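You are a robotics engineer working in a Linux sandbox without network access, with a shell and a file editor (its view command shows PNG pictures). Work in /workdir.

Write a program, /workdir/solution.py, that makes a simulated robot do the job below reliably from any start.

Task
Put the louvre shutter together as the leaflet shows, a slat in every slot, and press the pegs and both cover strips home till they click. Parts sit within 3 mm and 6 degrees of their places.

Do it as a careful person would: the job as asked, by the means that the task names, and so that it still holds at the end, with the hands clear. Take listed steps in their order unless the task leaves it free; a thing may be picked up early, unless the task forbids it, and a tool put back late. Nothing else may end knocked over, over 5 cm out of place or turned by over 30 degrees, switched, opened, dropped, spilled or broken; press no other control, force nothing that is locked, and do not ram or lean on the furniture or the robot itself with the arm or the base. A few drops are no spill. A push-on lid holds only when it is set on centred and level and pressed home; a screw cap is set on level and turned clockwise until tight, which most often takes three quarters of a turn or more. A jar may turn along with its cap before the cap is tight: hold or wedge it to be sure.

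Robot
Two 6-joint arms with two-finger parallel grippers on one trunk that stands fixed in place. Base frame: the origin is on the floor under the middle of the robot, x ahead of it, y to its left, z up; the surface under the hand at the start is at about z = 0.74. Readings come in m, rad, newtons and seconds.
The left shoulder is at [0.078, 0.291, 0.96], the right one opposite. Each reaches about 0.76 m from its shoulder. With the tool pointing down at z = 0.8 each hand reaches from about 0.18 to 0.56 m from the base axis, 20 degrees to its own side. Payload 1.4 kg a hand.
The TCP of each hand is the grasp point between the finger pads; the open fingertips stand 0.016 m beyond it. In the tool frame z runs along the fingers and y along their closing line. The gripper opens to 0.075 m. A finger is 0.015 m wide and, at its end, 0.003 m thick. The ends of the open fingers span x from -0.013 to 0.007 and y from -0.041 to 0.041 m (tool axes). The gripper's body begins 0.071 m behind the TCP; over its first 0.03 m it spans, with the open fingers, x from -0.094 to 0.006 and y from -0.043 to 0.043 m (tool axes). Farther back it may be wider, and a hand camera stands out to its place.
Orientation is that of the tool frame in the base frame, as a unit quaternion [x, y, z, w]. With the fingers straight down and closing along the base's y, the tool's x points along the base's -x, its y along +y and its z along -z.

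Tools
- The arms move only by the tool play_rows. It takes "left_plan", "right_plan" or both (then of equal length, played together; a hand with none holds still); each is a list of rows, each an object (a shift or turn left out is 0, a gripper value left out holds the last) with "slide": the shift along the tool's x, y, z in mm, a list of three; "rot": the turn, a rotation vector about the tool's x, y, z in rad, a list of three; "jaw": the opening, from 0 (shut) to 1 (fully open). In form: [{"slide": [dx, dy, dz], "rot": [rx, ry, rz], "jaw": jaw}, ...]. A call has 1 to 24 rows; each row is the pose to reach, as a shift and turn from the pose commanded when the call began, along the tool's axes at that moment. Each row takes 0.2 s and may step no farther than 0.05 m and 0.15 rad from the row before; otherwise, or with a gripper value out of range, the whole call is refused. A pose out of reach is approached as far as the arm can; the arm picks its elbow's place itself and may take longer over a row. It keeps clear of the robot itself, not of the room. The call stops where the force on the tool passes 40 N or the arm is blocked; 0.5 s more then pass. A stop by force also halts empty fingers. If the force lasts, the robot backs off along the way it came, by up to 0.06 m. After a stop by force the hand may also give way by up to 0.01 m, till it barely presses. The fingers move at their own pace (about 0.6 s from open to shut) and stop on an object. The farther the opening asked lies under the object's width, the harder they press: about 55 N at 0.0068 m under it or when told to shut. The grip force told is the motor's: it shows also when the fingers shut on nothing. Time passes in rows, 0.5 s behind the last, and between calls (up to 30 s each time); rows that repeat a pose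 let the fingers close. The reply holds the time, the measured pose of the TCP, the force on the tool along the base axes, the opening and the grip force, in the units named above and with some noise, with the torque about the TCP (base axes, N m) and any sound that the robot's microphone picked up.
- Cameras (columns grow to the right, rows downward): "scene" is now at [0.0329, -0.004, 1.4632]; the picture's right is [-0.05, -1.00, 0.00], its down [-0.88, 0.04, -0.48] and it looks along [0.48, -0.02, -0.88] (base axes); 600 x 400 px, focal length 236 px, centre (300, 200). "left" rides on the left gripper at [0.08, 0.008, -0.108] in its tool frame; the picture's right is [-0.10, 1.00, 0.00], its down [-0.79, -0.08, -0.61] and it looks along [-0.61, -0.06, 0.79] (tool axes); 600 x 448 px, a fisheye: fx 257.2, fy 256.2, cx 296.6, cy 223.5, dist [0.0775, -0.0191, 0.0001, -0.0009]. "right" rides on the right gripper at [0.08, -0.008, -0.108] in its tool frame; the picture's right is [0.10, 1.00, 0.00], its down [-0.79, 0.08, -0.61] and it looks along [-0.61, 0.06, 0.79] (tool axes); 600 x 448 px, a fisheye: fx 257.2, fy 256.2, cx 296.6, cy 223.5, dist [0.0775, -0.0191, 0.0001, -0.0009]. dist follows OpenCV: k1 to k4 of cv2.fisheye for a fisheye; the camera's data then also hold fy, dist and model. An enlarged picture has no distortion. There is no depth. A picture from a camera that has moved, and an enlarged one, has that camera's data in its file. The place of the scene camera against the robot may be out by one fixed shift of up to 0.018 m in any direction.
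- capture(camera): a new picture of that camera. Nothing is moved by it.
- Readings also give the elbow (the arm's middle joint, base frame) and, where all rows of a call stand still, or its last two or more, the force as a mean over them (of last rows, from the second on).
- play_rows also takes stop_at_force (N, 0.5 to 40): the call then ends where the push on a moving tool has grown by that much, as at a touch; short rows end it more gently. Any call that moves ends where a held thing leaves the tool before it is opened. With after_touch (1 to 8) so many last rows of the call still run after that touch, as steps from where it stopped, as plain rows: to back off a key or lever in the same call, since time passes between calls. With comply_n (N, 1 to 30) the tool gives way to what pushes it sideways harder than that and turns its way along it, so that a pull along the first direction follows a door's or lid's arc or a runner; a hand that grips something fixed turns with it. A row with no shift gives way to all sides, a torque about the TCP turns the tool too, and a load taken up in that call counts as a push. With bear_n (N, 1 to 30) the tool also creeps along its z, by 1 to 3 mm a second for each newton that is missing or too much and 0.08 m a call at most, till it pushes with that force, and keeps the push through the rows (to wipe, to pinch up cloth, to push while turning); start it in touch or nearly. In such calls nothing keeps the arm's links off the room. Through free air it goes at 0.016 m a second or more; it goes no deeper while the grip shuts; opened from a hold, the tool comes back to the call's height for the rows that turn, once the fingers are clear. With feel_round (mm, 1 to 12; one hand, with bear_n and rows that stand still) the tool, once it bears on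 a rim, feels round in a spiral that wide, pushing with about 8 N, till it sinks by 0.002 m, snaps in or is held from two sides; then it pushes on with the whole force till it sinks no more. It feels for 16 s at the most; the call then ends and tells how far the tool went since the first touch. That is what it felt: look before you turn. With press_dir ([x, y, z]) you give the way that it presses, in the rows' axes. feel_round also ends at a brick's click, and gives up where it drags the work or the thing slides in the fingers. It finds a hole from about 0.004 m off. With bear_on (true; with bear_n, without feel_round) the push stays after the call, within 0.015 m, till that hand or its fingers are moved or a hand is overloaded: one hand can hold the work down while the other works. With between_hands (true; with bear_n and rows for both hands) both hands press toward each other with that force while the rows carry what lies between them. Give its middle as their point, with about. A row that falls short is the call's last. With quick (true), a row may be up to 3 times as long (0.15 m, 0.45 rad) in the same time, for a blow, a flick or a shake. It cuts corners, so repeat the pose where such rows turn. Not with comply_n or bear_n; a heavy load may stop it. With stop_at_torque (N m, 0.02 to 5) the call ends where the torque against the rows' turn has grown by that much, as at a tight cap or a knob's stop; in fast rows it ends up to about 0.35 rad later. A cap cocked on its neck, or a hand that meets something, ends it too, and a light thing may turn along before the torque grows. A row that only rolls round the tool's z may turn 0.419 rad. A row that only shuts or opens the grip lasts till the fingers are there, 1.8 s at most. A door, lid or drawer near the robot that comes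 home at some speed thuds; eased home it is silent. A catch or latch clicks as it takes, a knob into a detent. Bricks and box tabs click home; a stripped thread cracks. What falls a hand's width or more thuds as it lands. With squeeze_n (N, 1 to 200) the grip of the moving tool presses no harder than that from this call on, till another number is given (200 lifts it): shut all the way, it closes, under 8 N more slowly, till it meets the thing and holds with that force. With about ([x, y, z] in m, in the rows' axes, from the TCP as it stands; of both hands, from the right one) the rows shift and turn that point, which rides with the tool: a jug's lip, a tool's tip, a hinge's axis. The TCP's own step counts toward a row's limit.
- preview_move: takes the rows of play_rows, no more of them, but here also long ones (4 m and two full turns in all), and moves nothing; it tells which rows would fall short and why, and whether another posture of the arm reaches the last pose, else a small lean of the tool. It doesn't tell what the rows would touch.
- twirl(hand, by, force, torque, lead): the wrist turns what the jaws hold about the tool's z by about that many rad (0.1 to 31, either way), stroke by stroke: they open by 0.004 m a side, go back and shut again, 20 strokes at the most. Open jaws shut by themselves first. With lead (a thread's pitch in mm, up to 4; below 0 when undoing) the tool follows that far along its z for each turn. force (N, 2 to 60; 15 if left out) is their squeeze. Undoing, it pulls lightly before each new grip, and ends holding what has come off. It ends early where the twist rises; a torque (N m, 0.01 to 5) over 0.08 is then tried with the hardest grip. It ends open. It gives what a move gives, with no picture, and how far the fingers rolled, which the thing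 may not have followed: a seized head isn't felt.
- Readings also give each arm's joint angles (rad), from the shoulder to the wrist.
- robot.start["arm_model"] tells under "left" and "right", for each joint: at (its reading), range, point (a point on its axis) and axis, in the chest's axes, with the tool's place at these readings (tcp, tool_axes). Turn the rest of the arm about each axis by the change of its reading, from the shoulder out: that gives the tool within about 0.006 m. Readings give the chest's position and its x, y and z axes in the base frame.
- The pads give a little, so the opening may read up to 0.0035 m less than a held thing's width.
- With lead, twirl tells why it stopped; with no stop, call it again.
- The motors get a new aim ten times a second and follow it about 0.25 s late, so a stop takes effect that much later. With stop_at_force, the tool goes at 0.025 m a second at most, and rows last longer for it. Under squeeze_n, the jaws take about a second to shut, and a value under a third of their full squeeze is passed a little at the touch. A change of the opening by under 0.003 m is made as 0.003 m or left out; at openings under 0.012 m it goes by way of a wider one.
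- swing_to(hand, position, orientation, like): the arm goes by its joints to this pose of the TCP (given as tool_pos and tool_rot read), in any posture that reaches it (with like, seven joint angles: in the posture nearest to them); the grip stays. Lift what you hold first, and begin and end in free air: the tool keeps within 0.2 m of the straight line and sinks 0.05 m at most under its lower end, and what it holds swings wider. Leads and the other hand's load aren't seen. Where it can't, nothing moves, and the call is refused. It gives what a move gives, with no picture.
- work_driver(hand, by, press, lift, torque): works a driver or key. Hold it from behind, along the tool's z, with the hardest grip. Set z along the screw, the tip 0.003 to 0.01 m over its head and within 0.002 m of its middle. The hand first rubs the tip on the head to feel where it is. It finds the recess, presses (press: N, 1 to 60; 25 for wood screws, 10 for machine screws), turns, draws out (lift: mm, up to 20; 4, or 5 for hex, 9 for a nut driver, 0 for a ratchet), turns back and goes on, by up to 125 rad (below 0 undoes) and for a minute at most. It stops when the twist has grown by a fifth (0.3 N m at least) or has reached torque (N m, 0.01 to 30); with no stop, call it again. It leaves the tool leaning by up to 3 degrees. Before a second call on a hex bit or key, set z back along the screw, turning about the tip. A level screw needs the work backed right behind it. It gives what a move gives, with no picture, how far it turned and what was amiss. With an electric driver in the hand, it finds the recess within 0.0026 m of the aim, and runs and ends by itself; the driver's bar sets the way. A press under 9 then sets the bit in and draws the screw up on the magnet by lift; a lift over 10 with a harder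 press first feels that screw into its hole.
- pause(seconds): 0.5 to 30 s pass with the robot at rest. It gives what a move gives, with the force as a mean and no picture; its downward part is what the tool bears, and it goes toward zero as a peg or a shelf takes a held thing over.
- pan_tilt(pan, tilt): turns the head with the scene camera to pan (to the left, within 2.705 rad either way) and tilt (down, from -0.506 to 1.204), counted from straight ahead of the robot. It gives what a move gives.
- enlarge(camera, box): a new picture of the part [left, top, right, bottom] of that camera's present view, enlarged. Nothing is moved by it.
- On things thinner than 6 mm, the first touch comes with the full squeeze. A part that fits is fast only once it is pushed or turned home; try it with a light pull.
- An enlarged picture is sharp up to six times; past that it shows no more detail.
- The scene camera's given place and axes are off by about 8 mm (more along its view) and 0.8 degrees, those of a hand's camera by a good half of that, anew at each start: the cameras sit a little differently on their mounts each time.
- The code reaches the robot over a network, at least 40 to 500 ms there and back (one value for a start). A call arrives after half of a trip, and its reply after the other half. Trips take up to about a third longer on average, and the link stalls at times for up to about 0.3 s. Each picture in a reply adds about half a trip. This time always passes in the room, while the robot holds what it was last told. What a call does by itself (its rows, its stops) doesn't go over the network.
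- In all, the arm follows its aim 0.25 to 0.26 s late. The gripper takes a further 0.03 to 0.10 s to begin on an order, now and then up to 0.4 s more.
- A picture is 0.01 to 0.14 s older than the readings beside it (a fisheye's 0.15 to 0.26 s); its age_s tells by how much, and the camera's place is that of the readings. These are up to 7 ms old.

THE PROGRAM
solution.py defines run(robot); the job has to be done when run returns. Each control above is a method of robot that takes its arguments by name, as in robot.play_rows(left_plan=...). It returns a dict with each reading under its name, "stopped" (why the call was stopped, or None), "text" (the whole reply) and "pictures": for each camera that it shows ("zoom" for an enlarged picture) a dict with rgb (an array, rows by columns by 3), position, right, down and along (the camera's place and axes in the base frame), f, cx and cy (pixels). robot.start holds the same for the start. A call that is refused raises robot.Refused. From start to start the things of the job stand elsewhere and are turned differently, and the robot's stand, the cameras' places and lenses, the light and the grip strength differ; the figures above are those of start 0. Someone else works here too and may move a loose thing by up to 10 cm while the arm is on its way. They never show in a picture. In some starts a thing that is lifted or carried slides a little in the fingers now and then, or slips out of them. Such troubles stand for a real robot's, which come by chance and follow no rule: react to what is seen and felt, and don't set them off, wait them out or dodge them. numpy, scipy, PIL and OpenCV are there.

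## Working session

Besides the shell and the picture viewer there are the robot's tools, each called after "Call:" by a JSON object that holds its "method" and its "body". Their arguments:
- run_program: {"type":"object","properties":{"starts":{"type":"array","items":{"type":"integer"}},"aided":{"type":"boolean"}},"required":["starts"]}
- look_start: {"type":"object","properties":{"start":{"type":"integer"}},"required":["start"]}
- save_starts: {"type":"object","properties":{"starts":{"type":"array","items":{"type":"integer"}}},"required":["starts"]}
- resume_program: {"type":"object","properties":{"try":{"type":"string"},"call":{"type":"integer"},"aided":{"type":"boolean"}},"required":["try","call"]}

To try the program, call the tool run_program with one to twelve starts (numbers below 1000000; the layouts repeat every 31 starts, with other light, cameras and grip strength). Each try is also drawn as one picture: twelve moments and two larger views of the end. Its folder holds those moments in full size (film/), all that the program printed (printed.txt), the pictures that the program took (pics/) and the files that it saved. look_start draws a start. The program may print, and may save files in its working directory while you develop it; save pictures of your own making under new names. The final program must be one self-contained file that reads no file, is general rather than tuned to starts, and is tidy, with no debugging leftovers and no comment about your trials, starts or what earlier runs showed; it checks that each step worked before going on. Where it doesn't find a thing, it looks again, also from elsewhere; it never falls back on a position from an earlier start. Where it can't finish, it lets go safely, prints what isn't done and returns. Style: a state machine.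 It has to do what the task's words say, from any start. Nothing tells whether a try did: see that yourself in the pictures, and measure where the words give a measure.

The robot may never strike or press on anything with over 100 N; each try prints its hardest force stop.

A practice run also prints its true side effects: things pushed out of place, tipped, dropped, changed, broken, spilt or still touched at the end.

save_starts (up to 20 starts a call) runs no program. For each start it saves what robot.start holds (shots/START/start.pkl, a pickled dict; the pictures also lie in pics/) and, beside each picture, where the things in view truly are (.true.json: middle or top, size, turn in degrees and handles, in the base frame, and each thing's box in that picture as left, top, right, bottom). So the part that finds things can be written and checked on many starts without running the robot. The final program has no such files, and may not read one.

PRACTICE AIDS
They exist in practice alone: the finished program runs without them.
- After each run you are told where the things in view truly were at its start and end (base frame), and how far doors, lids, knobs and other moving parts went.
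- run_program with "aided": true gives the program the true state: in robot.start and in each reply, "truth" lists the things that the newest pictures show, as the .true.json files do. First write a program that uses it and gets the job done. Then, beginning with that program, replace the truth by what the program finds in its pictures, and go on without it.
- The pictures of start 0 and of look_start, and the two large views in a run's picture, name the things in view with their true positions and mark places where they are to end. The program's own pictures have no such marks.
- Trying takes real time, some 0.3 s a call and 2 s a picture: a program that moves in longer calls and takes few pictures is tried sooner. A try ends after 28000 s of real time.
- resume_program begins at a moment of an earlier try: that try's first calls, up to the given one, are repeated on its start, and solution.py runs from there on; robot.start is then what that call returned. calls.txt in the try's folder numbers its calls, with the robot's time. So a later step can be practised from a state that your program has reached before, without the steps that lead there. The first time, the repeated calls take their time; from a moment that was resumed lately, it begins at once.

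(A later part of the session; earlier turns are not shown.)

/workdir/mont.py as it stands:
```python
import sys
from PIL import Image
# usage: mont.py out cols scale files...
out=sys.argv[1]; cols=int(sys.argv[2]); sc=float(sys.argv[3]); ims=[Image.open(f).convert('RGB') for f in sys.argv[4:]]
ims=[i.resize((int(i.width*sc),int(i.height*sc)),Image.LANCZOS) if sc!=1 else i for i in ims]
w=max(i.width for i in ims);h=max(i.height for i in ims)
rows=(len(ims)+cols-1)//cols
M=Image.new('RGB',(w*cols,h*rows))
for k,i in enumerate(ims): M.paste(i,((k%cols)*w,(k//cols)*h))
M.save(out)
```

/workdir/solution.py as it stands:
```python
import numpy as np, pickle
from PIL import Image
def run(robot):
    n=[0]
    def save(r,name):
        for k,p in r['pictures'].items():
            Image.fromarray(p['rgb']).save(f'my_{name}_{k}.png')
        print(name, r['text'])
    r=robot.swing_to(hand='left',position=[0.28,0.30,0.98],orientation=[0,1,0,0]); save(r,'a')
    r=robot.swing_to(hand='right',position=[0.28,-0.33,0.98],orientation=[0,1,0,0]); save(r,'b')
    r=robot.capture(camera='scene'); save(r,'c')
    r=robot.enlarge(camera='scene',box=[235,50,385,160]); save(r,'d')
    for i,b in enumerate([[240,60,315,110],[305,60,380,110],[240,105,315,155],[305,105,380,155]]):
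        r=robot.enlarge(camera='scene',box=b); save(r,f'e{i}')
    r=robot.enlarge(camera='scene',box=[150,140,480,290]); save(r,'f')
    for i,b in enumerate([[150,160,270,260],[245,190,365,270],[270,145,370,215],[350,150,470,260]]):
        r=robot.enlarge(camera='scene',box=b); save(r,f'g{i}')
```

View /tmp/a.png

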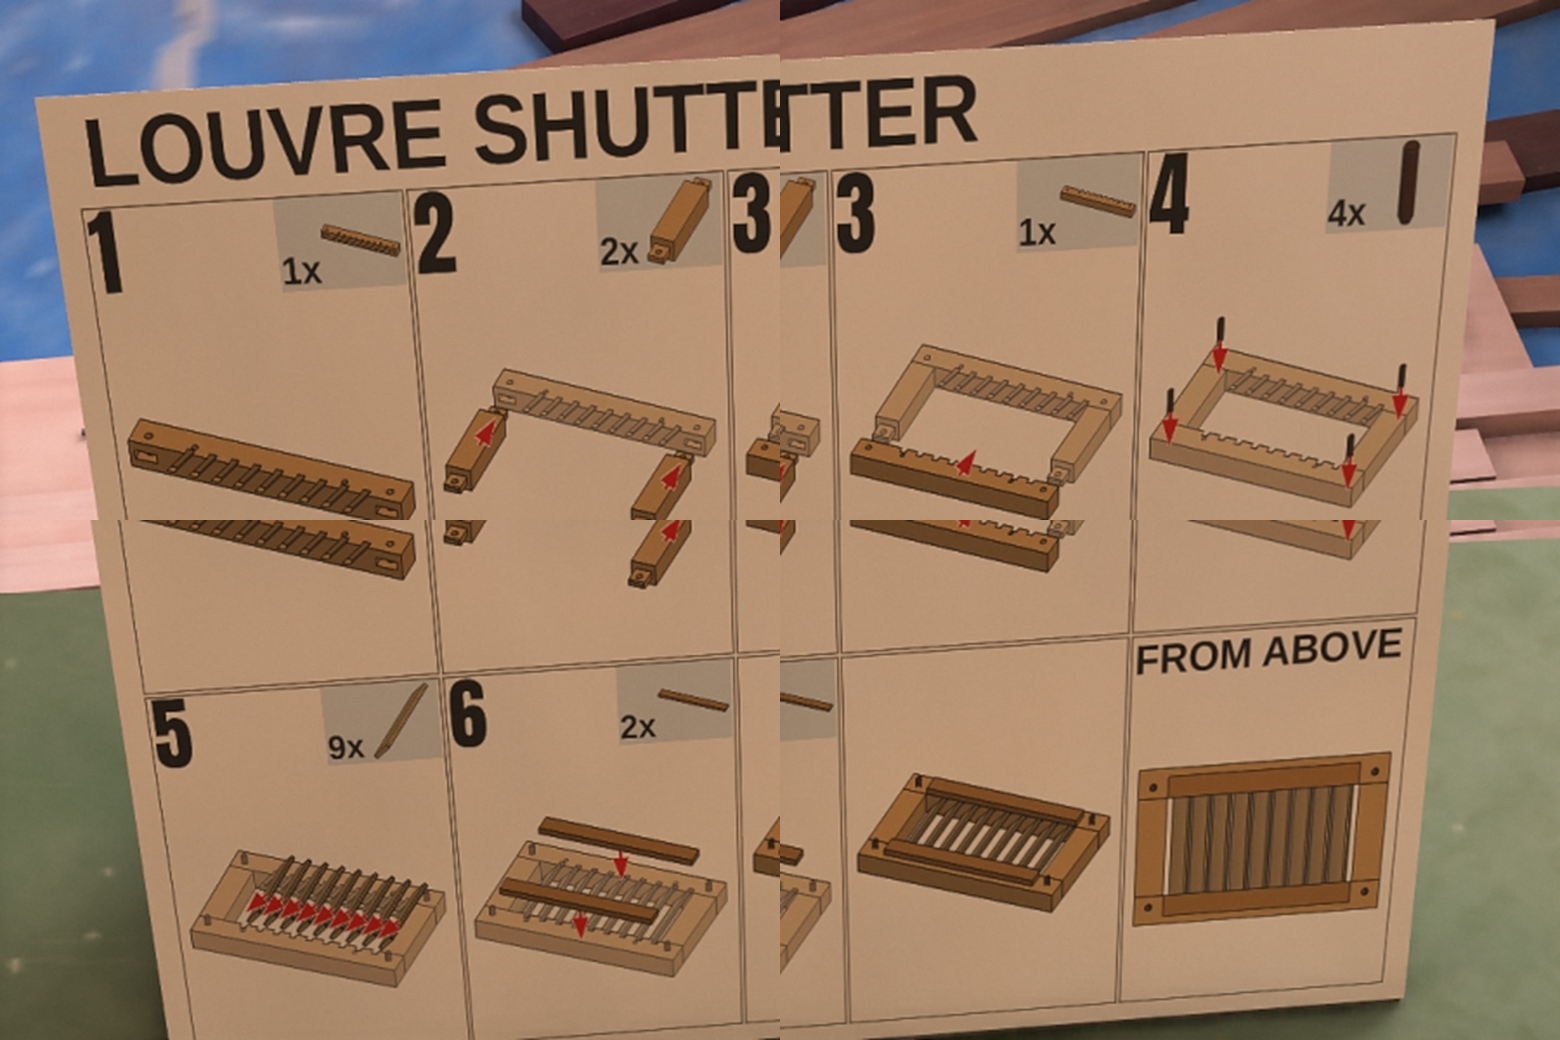

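View /tmp/b.png

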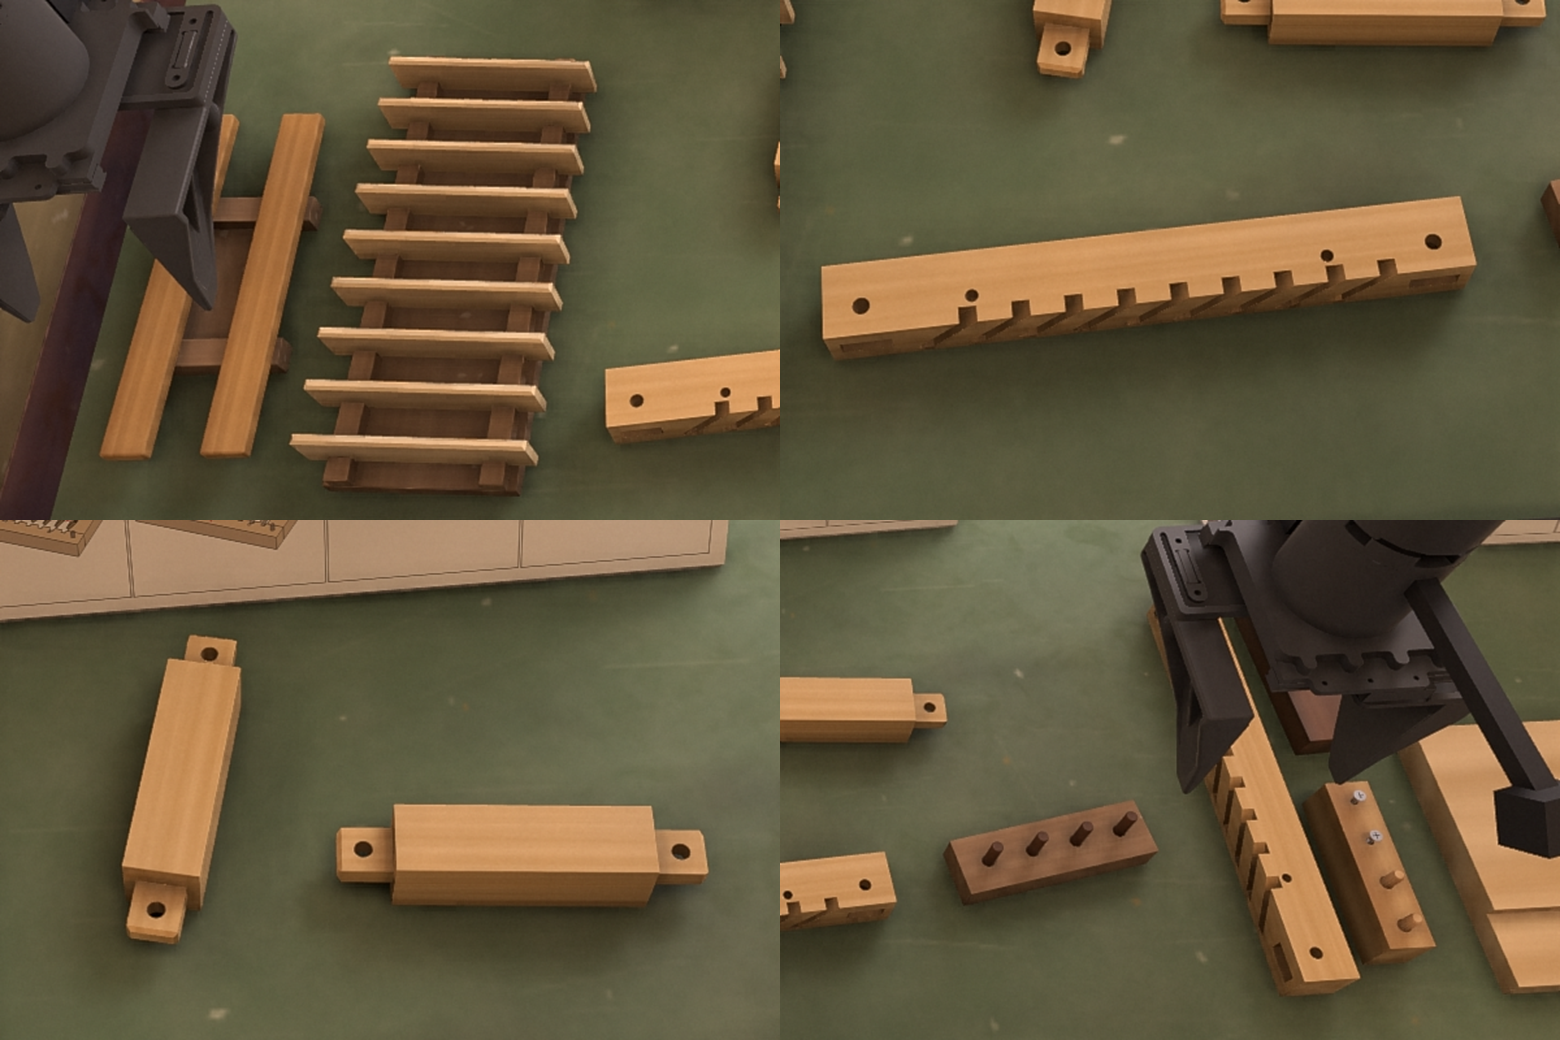

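View /tmp/c.png

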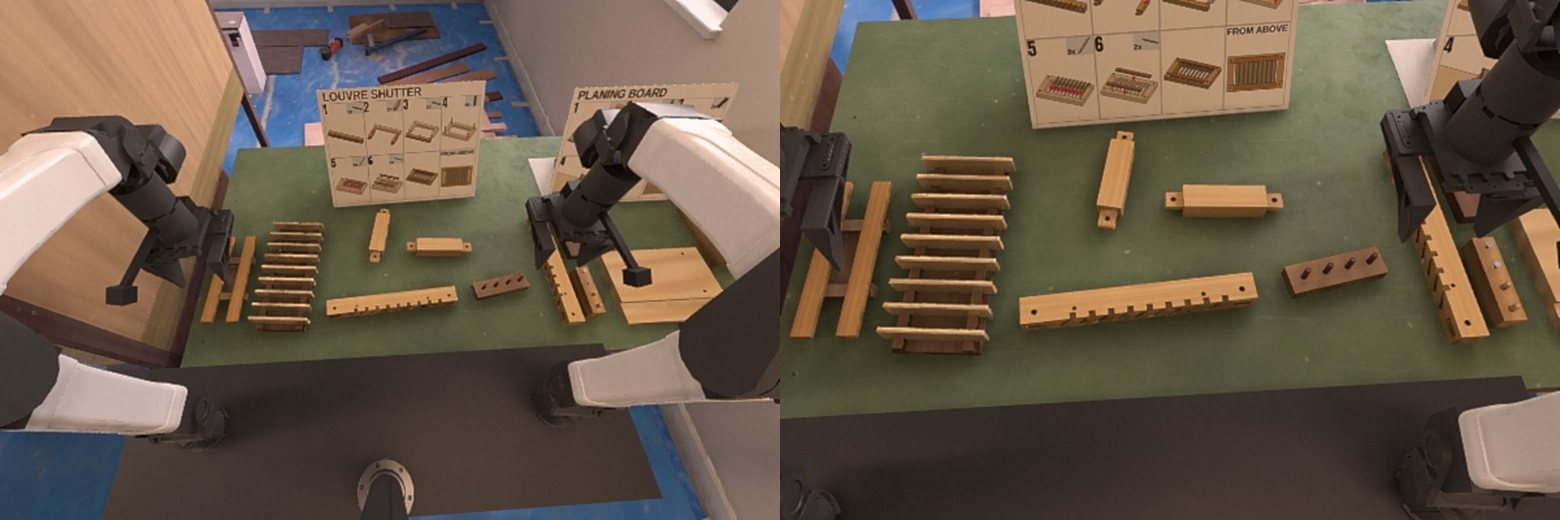

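```bash
cd /workdir; cat > lay.py <<'EOF'
import json,pickle,sys,numpy as np
for s in map(int,sys.argv[1:]):
    th={}
    for c in ('scene','left','right'):
        for t in json.load(open(f'shots/{s}/pics/000_{c}.true.json'))['things']:
            th[(t['name'],tuple(t['centre']))]=t
    out=f'{s}: '
    by={}
    for (n,c),t in th.items(): by.setdefault(n,[]).append(t)
    for n,l in by.items():
        if 'slat' in n or 'peg' in n:
            l.sort(key=lambda t:t['centre'])
            out+=f" {n.split()[-1]}x{len(l)} {l[0]['centre'][:2]}..{l[-1]['centre'][:2]} y{l[0]['yaw']:.0f};"
        else:
            for t in l: out+=f" {n.split()[-1]} {t['centre']} y{t['yaw']:.0f}"+(f" tilt{t['tilt']}" if t['tilt'] else '')+";"
    print(out)
    sizes={(n,tuple(t['size'])) for (n,c),t in th.items()}
    if s==0: s0=sizes
    elif sizes-s0: print('    new sizes',sizes-s0)
EOF
python3 lay.py $(seq 0 19); python3 mont.py /tmp/a.png 3 1 shots/{2,3,4,5,6,7,8,9,10}/pics/000_scene.png
```

```text
0:  stile [0.308, -0.033, 0.756] y-86; stile [0.387, -0.454, 0.756] y1; rail [0.458, -0.167, 0.756] y-4; rail [0.508, -0.011, 0.756] y78; slatx9 [0.274, 0.231]..[0.537, 0.209] y-5; pegx3 [0.33, -0.258]..[0.341, -0.321] y100;
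1:  stile [0.651, -0.063, 0.756] y90; stile [0.505, -0.446, 0.756] y-3; rail [0.416, -0.052, 0.756] y-130; rail [0.569, -0.309, 0.756] y-61; slatx9 [0.318, 0.196]..[0.581, 0.183] y-3; pegx3 [0.403, -0.347]..[0.439, -0.293] y56;
2:  stile [0.571, -0.032, 0.756] y102; stile [0.512, -0.289, 0.756] y-179; rail [0.447, -0.05, 0.756] y13; rail [0.341, -0.09, 0.756] y1; slatx9 [0.343, 0.242]..[0.607, 0.247] y1; pegx3 [0.267, -0.175]..[0.277, -0.238] y99;
3:  stile [0.481, 0.12, 0.756] y167; stile [0.526, -0.371, 0.756] y3; rail [0.516, -0.039, 0.756] y162; rail [0.629, -0.093, 0.756] y12; slatx9 [0.376, 0.267]..[0.639, 0.275] y2; pegx3 [0.446, -0.188]..[0.479, -0.243] y121;
4:  stile [0.515, 0.067, 0.756] y-160; stile [0.499, -0.082, 0.756] y4; rail [0.626, -0.228, 0.756] y-89; rail [0.589, -0.3, 0.756] y91; slatx9 [0.367, 0.236]..[0.631, 0.235] y0; pegx3 [0.41, -0.284]..[0.431, -0.224] y71;
5:  stile [0.531, -0.033, 0.756] y-22; stile [0.65, -0.345, 0.756] y-8; rail [0.511, -0.191, 0.756] y-82; rail [0.57, -0.258, 0.756] y-91; slatx9 [0.382, 0.23]..[0.643, 0.264] y7; pegx3 [0.378, -0.272]..[0.383, -0.208] y86;
6:  stile [0.527, -0.131, 0.756] y-86; stile [0.467, -0.409, 0.756] y-11; rail [0.426, -0.183, 0.756] y-19; rail [0.435, -0.322, 0.756] y-89; slatx9 [0.255, 0.192]..[0.519, 0.203] y2; pegx3 [0.248, -0.192]..[0.255, -0.256] y96;
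7:  stile [0.315, -0.089, 0.756] y91; stile [0.566, -0.471, 0.756] y4; rail [0.459, -0.273, 0.756] y-177; rail [0.577, -0.13, 0.756] y18; slatx9 [0.34, 0.153]..[0.603, 0.173] y4; pegx3 [0.337, -0.38]..[0.349, -0.317] y79;
8:  stile [0.567, -0.046, 0.756] y-98; stile [0.47, -0.457, 0.756] y-2; rail [0.405, -0.145, 0.756] y-147; rail [0.564, -0.324, 0.756] y64; slatx9 [0.303, 0.205]..[0.567, 0.207] y0; pegx3 [0.268, -0.279]..[0.291, -0.339] y111;
9:  stile [0.628, -0.046, 0.756] y95; stile [0.637, -0.311, 0.756] y-162; rail [0.566, -0.442, 0.756] y86; rail [0.474, -0.017, 0.756] y83; slatx9 [0.388, 0.216]..[0.652, 0.232] y3; pegx3 [0.409, -0.294]..[0.424, -0.356] y103;
10:  stile [0.519, 0.062, 0.756] y18; stile [0.523, -0.372, 0.756] y12; rail [0.443, -0.088, 0.756] y-81; rail [0.644, -0.118, 0.756] y-151; slatx9 [0.442, 0.279]..[0.706, 0.272] y-2; pegx3 [0.432, -0.251]..[0.445, -0.188] y78;
11:  stile [0.598, -0.072, 0.756] y-84; stile [0.493, -0.388, 0.756] y-1; rail [0.458, -0.053, 0.756] y-137; rail [0.514, -0.45, 0.756] y85; slatx9 [0.347, 0.194]..[0.61, 0.219] y6; pegx3 [0.307, -0.189]..[0.31, -0.253] y92;
12:  stile [0.696, -0.009, 0.756] y-89; stile [0.663, -0.354, 0.756] y-5; rail [0.48, -0.051, 0.756] y130; rail [0.569, -0.2, 0.756] y123; slatx9 [0.359, 0.207]..[0.623, 0.225] y4; pegx3 [0.391, -0.184]..[0.4, -0.247] y98;
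13:  stile [0.554, -0.085, 0.756] y-92; stile [0.55, -0.471, 0.756] y166; rail [0.646, -0.086, 0.756] y-180; rail [0.424, -0.079, 0.756] y172; slatx9 [0.382, 0.178]..[0.645, 0.152] y-6; pegx3 [0.327, -0.193]..[0.345, -0.254] y106;
14:  stile [0.631, -0.093, 0.756] y-95; stile [0.686, -0.451, 0.756] y154; rail [0.4, -0.056, 0.756] y-180; rail [0.509, -0.025, 0.756] y163; slatx9 [0.386, 0.17]..[0.649, 0.156] y-3; pegx3 [0.385, -0.26]..[0.408, -0.2] y69;
15:  stile [0.627, -0.072, 0.756] y-85; stile [0.558, -0.405, 0.756] y-8; rail [0.468, -0.058, 0.756] y-95; rail [0.514, -0.209, 0.756] y-147; slatx9 [0.426, 0.191]..[0.686, 0.234] y9; pegx3 [0.379, -0.197]..[0.389, -0.26] y99;
16:  stile [0.646, -0.199, 0.756] y-88; stile [0.514, -0.484, 0.756] y0; rail [0.411, -0.194, 0.756] y11; rail [0.496, -0.08, 0.756] y6; slatx9 [0.413, 0.152]..[0.677, 0.141] y-3; pegx3 [0.419, -0.342]..[0.454, -0.395] y123;
17:  stile [0.396, 0.029, 0.756] y-180; stile [0.491, -0.429, 0.756] y-12; rail [0.443, -0.083, 0.756] y79; rail [0.387, -0.257, 0.756] y144; slatx9 [0.26, 0.185]..[0.523, 0.154] y-7; pegx3 [0.252, -0.249]..[0.256, -0.313] y93;
18:  stile [0.529, -0.046, 0.756] y-20; stile [0.501, -0.352, 0.756] y0; rail [0.446, 0.083, 0.756] y88; rail [0.695, -0.236, 0.756] y-99; slatx9 [0.409, 0.192]..[0.665, 0.257] y14; pegx3 [0.447, -0.161]..[0.452, -0.225] y95;
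19:  stile [0.344, -0.036, 0.756] y-61; stile [0.502, -0.377, 0.756] y12; rail [0.538, 0.024, 0.756] y38; rail [0.452, -0.257, 0.756] y-64; slatx9 [0.317, 0.2]..[0.58, 0.22] y4; pegx3 [0.267, -0.264]..[0.287, -0.325] y108;
```

View /tmp/a.png

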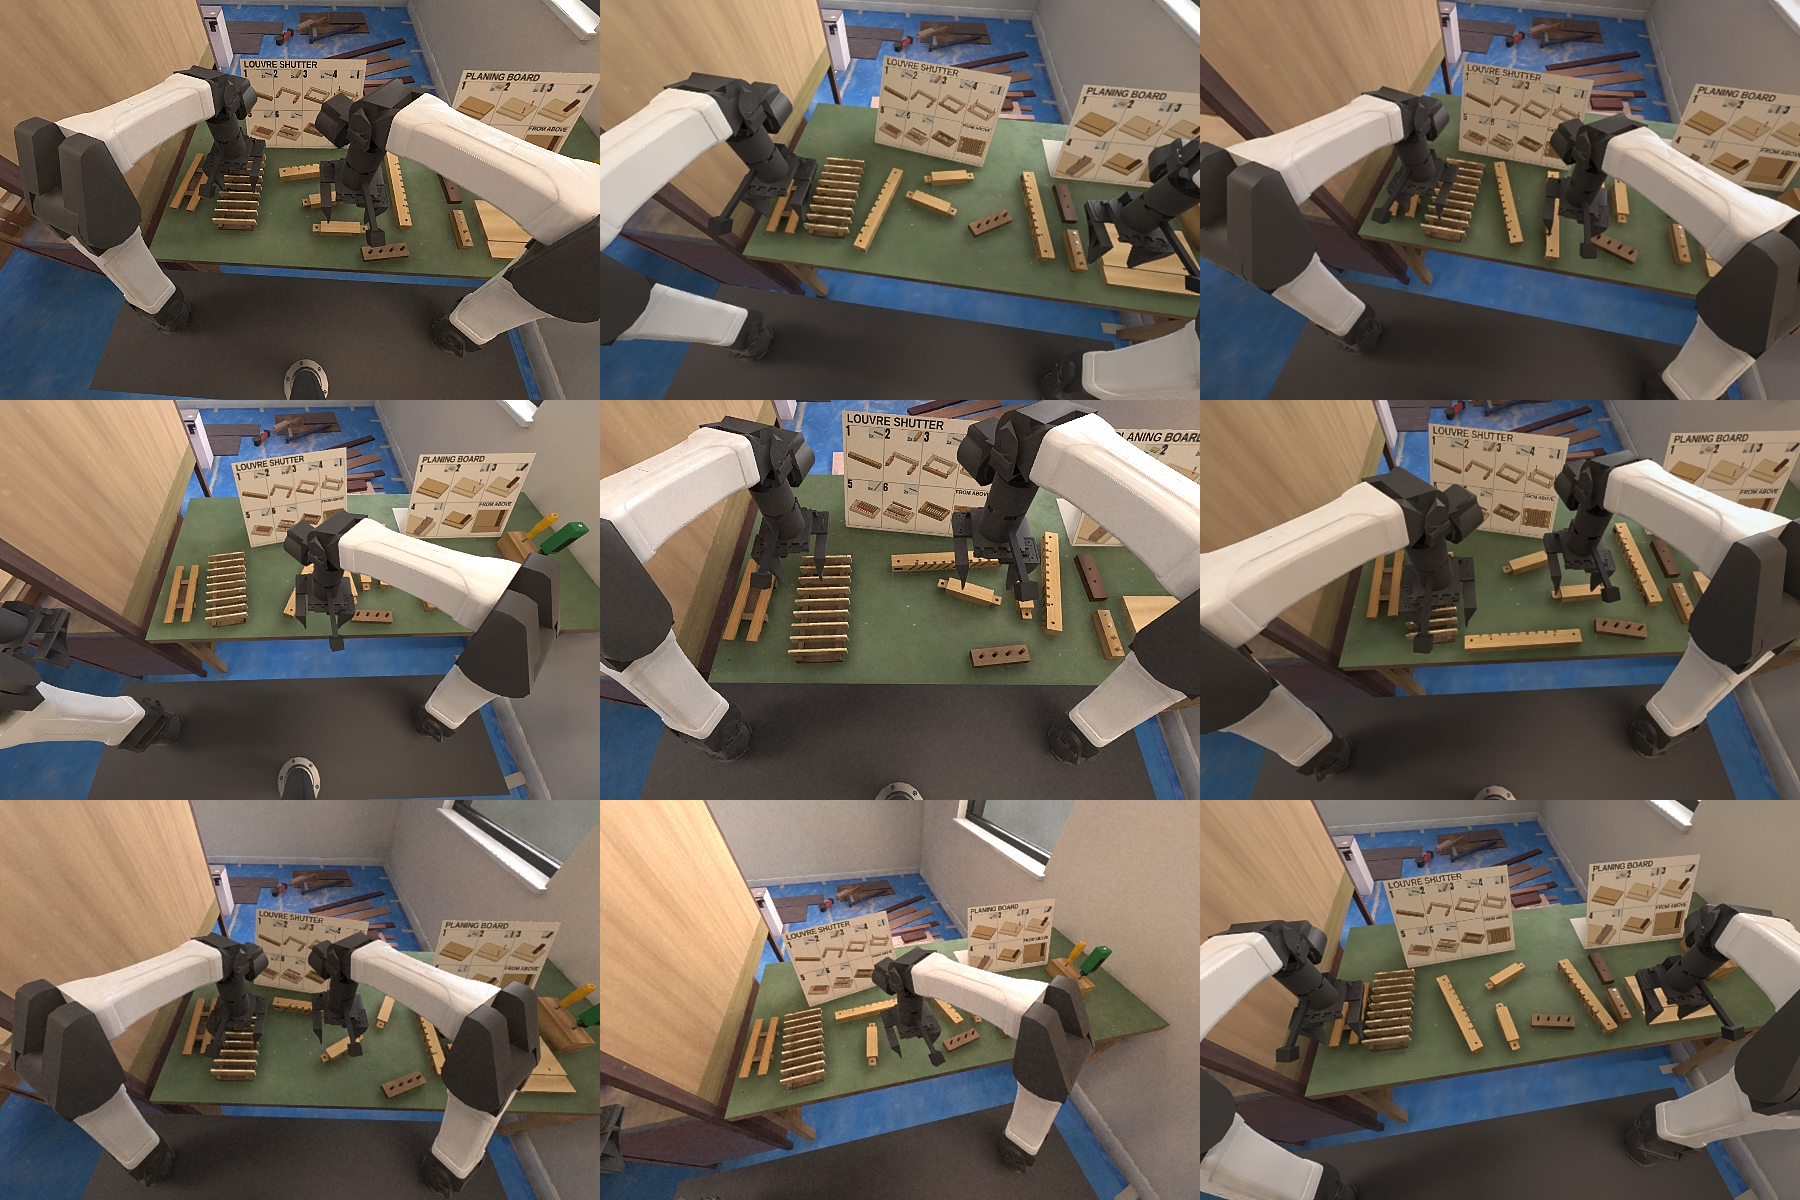

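```bash
mkdir -p /workdir/dev; cd /workdir; cat > dev/k0.py <<'EOF'
import pickle,numpy as np
from scipy.spatial.transform import Rotation as R
np.set_printoptions(precision=4,suppress=True,linewidth=160)
def T(Rm,p):
    M=np.eye(4);M[:3,:3]=Rm;M[:3,3]=p;return M
for s in (0,1,3,9):
  d=pickle.load(open(f'shots/{s}/start.pkl','rb'))
  print(d['chest position'],d['head pan, tilt'],d['pictures']['scene']['position'],d['pictures']['scene']['f'],d['pictures']['left']['f'],d['pictures']['right']['f'],d['pictures']['left']['dist'])
  for h in ('left','right'):
    m=d['arm_model'][h]
    at=np.array(m['at']); q=np.array([0,0,0,np.pi/2,np.pi/2,np.pi/2,0])
    M=np.eye(4); pts=[];axs=[]
    for i in range(7):
        a=np.array(m['axis'][i]);p=np.array(m['point'][i])
        pts.append(M[:3,:3]@p+M[:3,3]);axs.append(M[:3,:3]@a)
        if not a.any(): continue
        Rm=R.from_rotvec(a/np.linalg.norm(a)*(q[i]-at[i])).as_matrix()
        M=M@T(Rm,p-Rm@p)
    tool=M@T(np.array(m['tool_axes']).T,m['tcp'])
    if s==0: print(h);print(np.c_[pts,axs]);print(tool)
    else: print(h,tool[:3,3], d[h+'_tool_pos'], d[h+'_tool_rot'])
    p=d['pictures'][h]; Rt=R.from_quat(d[h+'_tool_rot']).as_matrix()
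    print('  cam in tool',Rt.T@(p['position']-d[h+'_tool_pos']), Rt.T@p['right'],Rt.T@p['along'])
EOF
python3 dev/k0.py; python3 -c "
import pickle,numpy as np
for s in range(20):
    d=pickle.load(open(f'shots/{s}/start.pkl','rb'));p=d['pictures']
    print(s,d['left_tool_pos'],d['left_tool_rot'],d['right_tool_pos'],d['right_tool_rot'],d['head pan, tilt'],p['scene']['position'],p['scene']['f'],p['left']['f'],p['right']['f'])
"
```

```text
[0.0, -0.0002, 0.9599] [-0.051, 1.068] [ 0.0329 -0.004   1.4632] 235.5 257.2 257.2 [ 0.0775 -0.0191  0.0001 -0.0009]
left
[[ 0.06    0.3    -0.0409  0.      0.     -1.    ]
 [ 0.08    0.3     0.     -0.      1.      0.    ]
 [ 0.08    0.3     0.      0.      0.      0.    ]
 [ 0.08    0.2999  0.264  -0.      1.      0.    ]
 [ 0.325   0.3     0.324  -0.      1.      0.    ]
 [ 0.3645  0.3     0.25    1.      0.      0.    ]
 [ 0.325   0.3     0.2147 -0.     -0.      1.    ]]
[[-1.      0.      0.      0.281 ]
 [ 0.      1.      0.      0.3   ]
 [-0.      0.     -1.      0.0837]
 [ 0.      0.      0.      1.    ]]
  cam in tool [ 0.0796  0.008  -0.1077] [-0.0971  0.9952  0.0011] [-0.6102 -0.0604  0.7899]
right
[[ 0.06   -0.3    -0.0409  0.      0.      1.    ]
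 [ 0.08   -0.3     0.     -0.0001  1.      0.    ]
 [ 0.08   -0.3     0.      0.      0.      0.    ]
 [ 0.08   -0.3     0.264  -0.0001  1.     -0.    ]
 [ 0.325  -0.3     0.3239 -0.0001  1.     -0.    ]
 [ 0.3645 -0.3     0.25   -1.     -0.0001  0.0001]
 [ 0.3251 -0.3     0.2146 -0.0001  0.0001 -1.    ]]
[[-1.      0.     -0.0001  0.281 ]
 [ 0.      1.      0.0001 -0.3   ]
 [ 0.0001  0.0001 -1.      0.0837]
 [ 0.      0.      0.      1.    ]]
  cam in tool [ 0.0797 -0.009  -0.1081] [0.0964 0.9954 0.001 ] [-0.6103  0.0583  0.7901]
[0.0002, 0.0001, 0.96] [-0.003, 0.998] [ 0.0391 -0.0004  1.4689] 281.9 257.2 257.2 [ 0.0775 -0.0191  0.0001 -0.0009]
left [0.281  0.3    0.0837] [0.345, 0.1925, 0.9669] [0.0, 1.0, -0.001, 0.002]
  cam in tool [ 0.0797  0.0081 -0.108 ] [-0.0986  0.9951  0.0002] [-0.6087 -0.0604  0.791 ]
right [ 0.281  -0.2999  0.0837] [0.3105, -0.121, 0.9972] [-0.002, 1.0, 0.003, 0.0]
  cam in tool [ 0.0784 -0.0078 -0.108 ] [0.0969 0.9953 0.0019] [-0.6094  0.0578  0.7907]
[-0.0, 0.0002, 0.9601] [0.129, 0.99] [0.0392 0.011  1.4697] 256.0 257.2 257.2 [ 0.0775 -0.0191  0.0001 -0.0009]
left [0.281  0.3    0.0837] [0.2852, 0.2716, 1.0099] [0.0, 1.0, -0.003, -0.001]
  cam in tool [ 0.0796  0.008  -0.1077] [-0.0969  0.9953 -0.0012] [-0.6082 -0.0583  0.7916]
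right [ 0.2811 -0.3     0.0837] [0.2948, -0.4061, 0.9655] [0.0, 1.0, -0.006, -0.004]
  cam in tool [ 0.0786 -0.0085 -0.1078] [ 0.0977  0.9953 -0.0007] [-0.6089  0.0602  0.7909]
[-0.0001, 0.0, 0.96] [-0.211, 0.86] [ 0.0481 -0.0202  1.4816] 225.7 257.2 257.2 [ 0.0775 -0.0191  0.0001 -0.0009]
left [0.281  0.3    0.0838] [0.1891, 0.5122, 0.9659] [0.0, 1.0, -0.002, 0.0]
  cam in tool [ 0.0797  0.0082 -0.1082] [-0.0973  0.9952  0.0006] [-0.6093 -0.06    0.7907]
right [ 0.2811 -0.3     0.0837] [0.31, -0.1229, 0.967] [-0.001, 1.0, 0.003, 0.001]
  cam in tool [ 0.0787 -0.0087 -0.108 ] [0.0976 0.9953 0.0004] [-0.6085  0.0592  0.7913]
0 [0.2998, 0.1462, 0.9675] [0.001, 1.0, -0.004, 0.0] [0.3161, -0.1037, 0.9668] [-0.002, 1.0, 0.003, -0.001] [-0.051, 1.068] [ 0.0329 -0.004   1.4632] 235.5 257.2 257.2
1 [0.345, 0.1925, 0.9669] [0.0, 1.0, -0.001, 0.002] [0.3105, -0.121, 0.9972] [-0.002, 1.0, 0.003, 0.0] [-0.003, 0.998] [ 3.9100e-02 -4.0000e-04  1.4689e+00] 281.9 257.2 257.2
2 [0.3468, 0.1878, 0.9665] [0.0, 1.0, -0.002, 0.0] [0.2586, -0.0802, 1.0063] [-0.003, 1.0, -0.004, -0.007] [0.058, 1.052] [0.0342 0.0047 1.4644] 242.4 257.2 257.2
3 [0.2852, 0.2716, 1.0099] [0.0, 1.0, -0.003, -0.001] [0.2948, -0.4061, 0.9655] [0.0, 1.0, -0.006, -0.004] [0.129, 0.99] [0.0392 0.011  1.4697] 256.0 257.2 257.2
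4 [0.3179, 0.2353, 0.9663] [0.0, 1.0, 0.002, 0.002] [0.3207, -0.0898, 0.9665] [-0.002, 1.0, 0.003, -0.001] [0.166, 1.007] [0.0373 0.014  1.4683] 261.0 257.2 257.2
5 [0.1751, 0.5263, 0.9883] [-0.002, 1.0, 0.007, -0.003] [0.2639, -0.064, 0.967] [-0.003, 1.0, 0.003, -0.002] [-0.023, 1.058] [ 0.034  -0.0018  1.4641] 231.3 257.2 257.2
6 [0.3447, 0.194, 0.9665] [-0.001, 1.0, 0.002, 0.001] [0.3004, -0.1437, 1.0172] [-0.002, 1.0, 0.003, 0.0] [0.0, 1.087] [0.0313 0.     1.4618] 304.3 257.2 257.2
7 [0.2611, 0.0772, 0.9998] [0.003, 1.0, -0.004, 0.0] [0.3466, -0.1889, 0.9664] [-0.002, 1.0, -0.002, 0.001] [-0.047, 1.038] [ 0.0356 -0.0039  1.4656] 280.8 257.2 257.2
8 [0.3025, 0.1439, 0.966] [0.001, 1.0, 0.0, 0.004] [0.321, -0.0928, 0.9654] [-0.003, 1.0, -0.002, 0.003] [0.026, 0.908] [0.0466 0.0025 1.477 ] 230.4 257.2 257.2
9 [0.1891, 0.5122, 0.9659] [0.0, 1.0, -0.002, 0.0] [0.31, -0.1229, 0.967] [-0.001, 1.0, 0.003, 0.001] [-0.211, 0.86] [ 0.0481 -0.0202  1.4816] 225.7 257.2 257.2
10 [0.3582, 0.2995, 0.9659] [0.004, 1.0, -0.001, -0.003] [0.2922, -0.418, 0.9641] [0.003, 1.0, -0.007, 0.002] [-0.159, 0.962] [ 0.0412 -0.0139  1.4722] 256.1 257.2 257.2
11 [0.3013, 0.1469, 0.9657] [0.001, 1.0, -0.001, 0.005] [0.262, -0.0721, 0.9659] [-0.002, 1.0, -0.007, -0.003] [-0.023, 1.018] [ 0.0374 -0.0018  1.4673] 303.9 257.2 257.2
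12 [0.1788, 0.524, 1.0175] [-0.002, 1.0, 0.007, -0.003] [0.3157, -0.1085, 0.9668] [-0.003, 1.0, -0.002, 0.002] [0.166, 0.977] [0.0398 0.0143 1.4707] 238.4 257.2 257.2
13 [0.2489, 0.1113, 1.0261] [0.0, 1.0, -0.003, 0.0] [0.3066, -0.1332, 1.0058] [-0.002, 1.0, -0.001, 0.002] [-0.122, 1.004] [ 0.0381 -0.0103  1.4685] 292.9 257.2 257.2
14 [0.2016, 0.5103, 0.9641] [-0.004, 1.0, 0.003, 0.001] [0.2614, -0.4602, 1.0224] [0.001, 1.0, -0.007, 0.0] [-0.152, 0.848] [ 0.0499 -0.0147  1.4825] 286.6 257.2 257.2
15 [0.1865, 0.5128, 1.0187] [0.003, 1.0, 0.005, 0.0] [0.3183, -0.1002, 0.9657] [-0.003, 1.0, -0.002, 0.001] [-0.08, 0.925] [ 0.0449 -0.0074  1.4754] 297.7 257.2 257.2
16 [0.3182, 0.102, 0.9669] [0.001, 1.0, -0.003, 0.001] [0.3454, -0.1908, 0.9669] [-0.001, 1.0, 0.004, 0.001] [-0.182, 0.965] [ 0.0405 -0.0159  1.4719] 238.9 257.2 257.2
17 [0.3469, 0.189, 0.9663] [0.001, 1.0, -0.005, 0.003] [0.2673, -0.0574, 1.007] [-0.002, 1.0, -0.002, 0.001] [0.049, 1.094] [0.0305 0.0037 1.4612] 252.4 257.2 257.2
18 [0.2169, 0.6054, 0.9672] [-0.003, 1.0, -0.001, 0.004] [0.2784, -0.4411, 1.02] [0.001, 1.0, -0.007, 0.003] [0.22, 0.829] [0.0501 0.0214 1.4846] 229.5 257.2 257.2
19 [0.3024, 0.1391, 0.9669] [0.002, 1.0, -0.003, -0.001] [0.2645, -0.0688, 0.9667] [-0.002, 1.0, 0.001, 0.002] [0.033, 1.079] [0.032  0.0025 1.4625] 305.4 257.2 257.2
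```

```bash
mkdir -p /workdir/src; cd /workdir; cat > dev/base0.py <<'EOF'
import numpy as np, pickle, time
from scipy.spatial.transform import Rotation as Rot
np.set_printoptions(precision=4,suppress=True,linewidth=160)
def pose(R,p):
    T=np.eye(4);T[:3,:3]=R;T[:3,3]=p;return T
def rot(v): return Rot.from_rotvec(np.asarray(v,float)).as_matrix()
def rotvec(R): return Rot.from_matrix(R[:3,:3]).as_rotvec()
def inv(T):
    return pose(T[:3,:3].T,-T[:3,:3].T@T[:3,3])
DOWN=np.diag([-1.,1,-1])
def down(yaw,p,pitch=0,roll=0):
    return pose(rot([0,0,yaw])@DOWN@rot([0,pitch,0])@rot([roll,0,0]),p)
SIDE={'left':1,'right':-1}
LO=np.array([-2.583,-1.536,.035,-1.536,.035,-2.059]);HI=np.array([3.019,2.059,3.054,1.536,3.107,2.059])
def fk(hand,q,chain=False):
    s=SIDE[hand]
    T0=pose(rot([0,0,-s*q[0]]),[.06,.3*s,.96])
    T1=T0@pose(rot([0,q[1],0]),[.02,0,0])
    T2=T1@pose(rot([0,q[2]-np.pi/2,0]),[0,0,.264])
    T3=T2@pose(rot([0,q[3]-np.pi/2,0]),[.245,0,.06])
    T4=T3@pose(rot([s*(q[4]-np.pi/2),0,0]),[0,0,-.074])
    T5=T4@pose(rot([0,0,s*q[5]]),[0,0,0])
    T6=T5@pose(DOWN,[-.044,0,-.1663])
    return [T0,T1,T2,T3,T4,T5,T6] if chain else T6
def ik(hand,T):
    s=SIDE[hand]
    Q=T[:3,3]-.044*T[:3,0]-.1663*T[:3,2]-[.06,.3*s,.96]
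    az=np.arctan2(Q[1],Q[0]); R=rot([0,0,-az])@T[:3,:3]; z=R[:,2]
    roll=np.arcsin(np.clip(z[1],-1,1)); phi=np.arctan2(-z[0],-z[2])
    r=np.hypot(Q[0],Q[1])-.02+.074*np.sin(phi); h=Q[2]+.074*np.cos(phi)
    l1,l2=.264,np.hypot(.245,.06)
    c=(r*r+h*h-l1*l1-l2*l2)/(2*l1*l2)
    if abs(c)>1: return None
    b=np.arccos(c)
    q1=np.arctan2(r,h)-np.arctan2(l2*np.sin(b),l1+l2*np.cos(b)); q2=b+np.arctan2(.06,.245)
    M=(rot([0,phi,0])@rot([roll,0,0])).T@R@DOWN
    q=np.array([-s*az,q1,q2,phi+np.pi-q1-q2,np.pi/2+s*roll,s*np.arctan2(M[1,0],M[0,0])])
    return q if np.all(q>LO) and np.all(q<HI) else None
def tool(r,h): return pose(Rot.from_quat(r[h+'_tool_rot']).as_matrix(),r[h+'_tool_pos'])
def joints(r,h): return np.delete(np.array(r[h+'_joint angles']),2)
def row(D,jaw=None):
    d={'slide':[float(x) for x in D[:3,3]*1000],'rot':[float(x) for x in rotvec(D)]}
    if jaw is not None: d['jaw']=float(jaw)
    return d
def interp(A,B,t):
    return pose(A[:3,:3]@rot(t*rotvec(A[:3,:3].T@B[:3,:3])),A[:3,3]+t*(B[:3,3]-A[:3,3]))
class Bot:
    def __init__(s,robot):
        s.robot=robot; s.r=robot.start; s.cmd={h:tool(s.r,h) for h in SIDE}; s.log=[]
    def T(s,h): return tool(s.r,h)
    def play(s,h,poses,jaw=None,**kw):
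        for i in range(0,len(poses),24):
            ch=poses[i:i+24]
            s.r=s.robot.play_rows(**{h+'_plan':[row(inv(s.cmd[h])@P,jaw) for P in ch]},**kw)
            s.cmd[h]=ch[-1]
            if s.r['stopped']:
                print('stopped',s.r['stopped']); s.cmd[h]=s.T(h); break
        return s.r
    def move(s,h,T,jaw=None,step=.03,hold=0,**kw):
        A=s.cmd[h]; D=inv(A)@T
        n=int(max(1,np.ceil(np.linalg.norm(D[:3,3])/step),np.ceil(np.linalg.norm(rotvec(D))/.13)))
        return s.play(h,[interp(A,T,(i+1)/n) for i in range(n)]+[T]*hold,jaw,**kw)
    def swing(s,h,T):
        s.r=s.robot.swing_to(hand=h,position=list(T[:3,3]),orientation=list(Rot.from_matrix(T[:3,:3]).as_quat())); s.cmd[h]=T
        if s.r['stopped']: print('stopped',s.r['stopped'])
    def snap(s,cam,tag='',box=None):
        r=s.robot.capture(camera=cam) if box is None else s.robot.enlarge(camera=cam,box=[int(b) for b in box])
        p=r['pictures'][cam if box is None else 'zoom']
        s.log.append(dict(tag=tag,cam=cam,box=box,pic=p,r={k:v for k,v in s.r.items() if k not in('pictures','text','arm_model')},cmd=dict(s.cmd),keys=list(r.keys()),truth=r.get('truth')))
        return p
    def dump(s): pickle.dump(s.log,open('log.pkl','wb'))
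def project(p,X):
    X=np.asarray(X,float)-p['position']; c=np.stack([X@p['right'],X@p['down'],X@p['along']],-1)
    if p.get('model')=='fisheye':
        r=np.hypot(c[...,0],c[...,1]); t=np.arctan2(r,c[...,2]); k=p['dist']
        s=t*(1+k[0]*t**2+k[1]*t**4+k[2]*t**6+k[3]*t**8)/np.maximum(r,1e-9)
    else: s=1/c[...,2]
    return np.stack([p['cx']+p['f']*c[...,0]*s,p['cy']+p.get('fy',p['f'])*c[...,1]*s],-1)
def boxat(p,X,w):
    u=project(p,X); H,W=p['rgb'].shape[:2]; h=w*H/W
    x=np.clip(u[0]-w/2,0,W-w); y=np.clip(u[1]-h/2,0,H-h)
    return [x,y,x+w,y+h]
EOF
cat > dev/t_ik.py <<'EOF'
exec(open('dev/base0.py').read())
for s in (0,3,9):
    d=pickle.load(open(f'shots/{s}/start.pkl','rb'))
    for h in SIDE:
        print(fk(h,joints(d,h))[:3,3]-tool(d,h)[:3,3], ik(h,tool(d,h))-joints(d,h))
rng=np.random.default_rng(0)
for h in SIDE:
  for i in range(5):
    q=np.array([.3,.5,1.5,1,1.57,0])+rng.uniform(-.5,.5,6); print(np.abs(ik(h,fk(h,q))-q).max())
EOF
python3 dev/t_ik.py
cat > dev/e1.py <<'EOF'
def run(robot):
    b=Bot(robot)
    b.move('left',down(0,[.28,.28,.97]))
    print(b.r.keys(), b.r['pictures'].keys())
    b.move('right',down(0,[.33,-.05,.90]))
    b.move('right',down(0,[.31,-.04,.82]),hold=2)
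    p=b.snap('right','stileA')
    print(b.log[-1]['keys'])
    for y in (.09,.03,-.04,-.10,-.16): b.snap('right','z',boxat(p,[.30,y,.76],150))
    b.snap('right','fingers',[150,150,450,374])
    b.move('right',down(0,[.40,-.04,.84]),hold=2)
    p=b.snap('right','stileA_top')
    for y in (.09,-.04,-.16): b.snap('right','z',boxat(p,[.308,y,.77],150))
    # rail end
    b.move('right',down(0,[.47,-.01,.88]),hold=2)
    b.move('right',down(0,[.45,-.01,.81]),hold=2)
    p=b.snap('right','rail')
    b.snap('right','z',boxat(p,[.43,.005,.756],150))
    b.move('right',down(0,[.44,-.17,.83]),hold=2)
    p=b.snap('right','rail2')
    b.snap('right','z',boxat(p,[.458,-.24,.756],150))
    b.move('right',down(0,[.33,-.29,.83]),hold=2)
    p=b.snap('right','pegs')
    b.snap('right','z',boxat(p,[.335,-.29,.77],200))
    b.move('right',down(0,[.33,-.29,.97]),hold=2)
    b.move('left',down(0,[.29,.28,.83]),hold=2)
    p=b.snap('left','rack')
    b.snap('left','z',boxat(p,[.28,.29,.77],150))
    b.snap('left','z',boxat(p,[.28,.17,.77],150))
    b.snap('left','z',boxat(p,[.33,.37,.76],150))
    b.move('left',down(-1.57,[.33,.26,.85]),hold=2)
    p=b.snap('left','rackside')
    b.snap('left','z',boxat(p,[.31,.29,.77],150))
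    p=b.snap('scene','scene')
    b.snap('scene','z',boxat(p,b.T('left')[:3,3]+[0,0,.06],150))
    b.dump()
EOF
cat dev/base0.py dev/e1.py > solution.py
```

```text
[-0.0004 -0.0004 -0.0001] [-0.0008  0.0003 -0.001   0.0005  0.0017 -0.0008]
[ 0.0003 -0.0004  0.    ] [ 0.0008  0.0002 -0.     -0.0001 -0.0013 -0.0012]
[-0.0001 -0.0002 -0.0004] [-0.0017 -0.0015 -0.0003 -0.0003 -0.0014 -0.0017]
[-0.0003  0.     -0.0002] [ 0.0002  0.0011 -0.0021  0.0009 -0.0002  0.0002]
[-0.0003 -0.0002  0.0002] [-0.0001  0.0013 -0.0008 -0.0008 -0.0007 -0.0001]
[ 0.0003 -0.0002 -0.0002] [ 0.0014 -0.0007  0.0002  0.0004  0.0007  0.0004]
2.220446049250313e-16
2.7755575615628914e-16
6.661338147750939e-16
5.551115123125783e-16
6.661338147750939e-16
1.7763568394002505e-15
2.220446049250313e-16
8.881784197001252e-16
6.661338147750939e-16
1.9984014443252818e-15
```

Call:
{"method": "run_program", "body": {"starts": [0], "aided": true}}

```text
start 0: the program ran to its end; ended at 28 s after 36 calls; force stops 0; side effects: none; picture: runs/005_start0/film.png
truly, at the start (base frame, m): slotted stile middle [0.308, -0.033, 0.756], turned -86.0 degrees; slotted stile middle [0.387, -0.454, 0.756], turned 1.0 degrees; tenoned rail middle [0.458, -0.167, 0.756], turned -4.0 degrees; tenoned rail middle [0.508, -0.011, 0.756], turned 78.0 degrees; louvre slat middle [0.274, 0.231, 0.768], turned -5.0 degrees; louvre slat middle [0.307, 0.228, 0.768], turned -5.0 degrees; louvre slat middle [0.34, 0.225, 0.768], turned -5.0 degrees; louvre slat middle [0.373, 0.223, 0.768], turned -5.0 degrees; louvre slat middle [0.406, 0.22, 0.768], turned -5.0 degrees; louvre slat middle [0.439, 0.217, 0.768], turned -5.0 degrees; louvre slat middle [0.472, 0.214, 0.768], turned -5.0 degrees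; louvre slat middle [0.505, 0.211, 0.768], turned -5.0 degrees; louvre slat middle [0.537, 0.209, 0.768], turned -5.0 degrees; walnut peg middle [0.33, -0.258, 0.765], turned 100.0 degrees; walnut peg middle [0.335, -0.29, 0.765], turned 100.0 degrees; walnut peg middle [0.341, -0.321, 0.765], turned 100.0 degrees
truly, at the end (base frame, m): slotted stile middle [0.308, -0.033, 0.756], turned -86.0 degrees; slotted stile middle [0.387, -0.454, 0.756], turned 1.0 degrees; tenoned rail middle [0.458, -0.167, 0.756], turned -4.0 degrees; tenoned rail middle [0.508, -0.011, 0.756], turned 78.0 degrees; louvre slat middle [0.274, 0.231, 0.768], turned -5.0 degrees; louvre slat middle [0.307, 0.228, 0.768], turned -5.0 degrees; louvre slat middle [0.34, 0.225, 0.768], turned -5.0 degrees; louvre slat middle [0.373, 0.223, 0.768], turned -5.0 degrees; louvre slat middle [0.406, 0.22, 0.768], turned -5.0 degrees; louvre slat middle [0.439, 0.217, 0.768], turned -5.0 degrees; louvre slat middle [0.472, 0.214, 0.768], turned -5.0 degrees; louvre slat middle [0.505, 0.211, 0.768], turned -5.0 degrees; louvre slat middle [0.537, 0.209, 0.768], turned -5.0 degrees; walnut peg middle [0.33, -0.258, 0.765], turned 100.0 degrees; walnut peg middle [0.335, -0.29, 0.765], turned 100.0 degrees; walnut peg middle [0.341, -0.321, 0.765], turned 100.0 degrees
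dict_keys(['stopped', 'text', 'time', 'left_tool_pos', 'left_tool_rot', 'left_force', 'left_ft_torque', 'left_grip_width', 'left_grip_force', 'left_joint angles', 'left_elbow', 'right_tool_pos', 'right_tool_rot', 'right_force', 'right_ft_torque', 'right_grip_width', 'right_grip_force', 'right_joint angles', 'right_elbow', "left joints allow a turn about the tool's z of", 'chest position', 'chest axes', 'head pan, tilt', 'truth', 'pictures']) dict_keys([])
['stopped', 'text', 'taken', 'truth', 'pictures']
```

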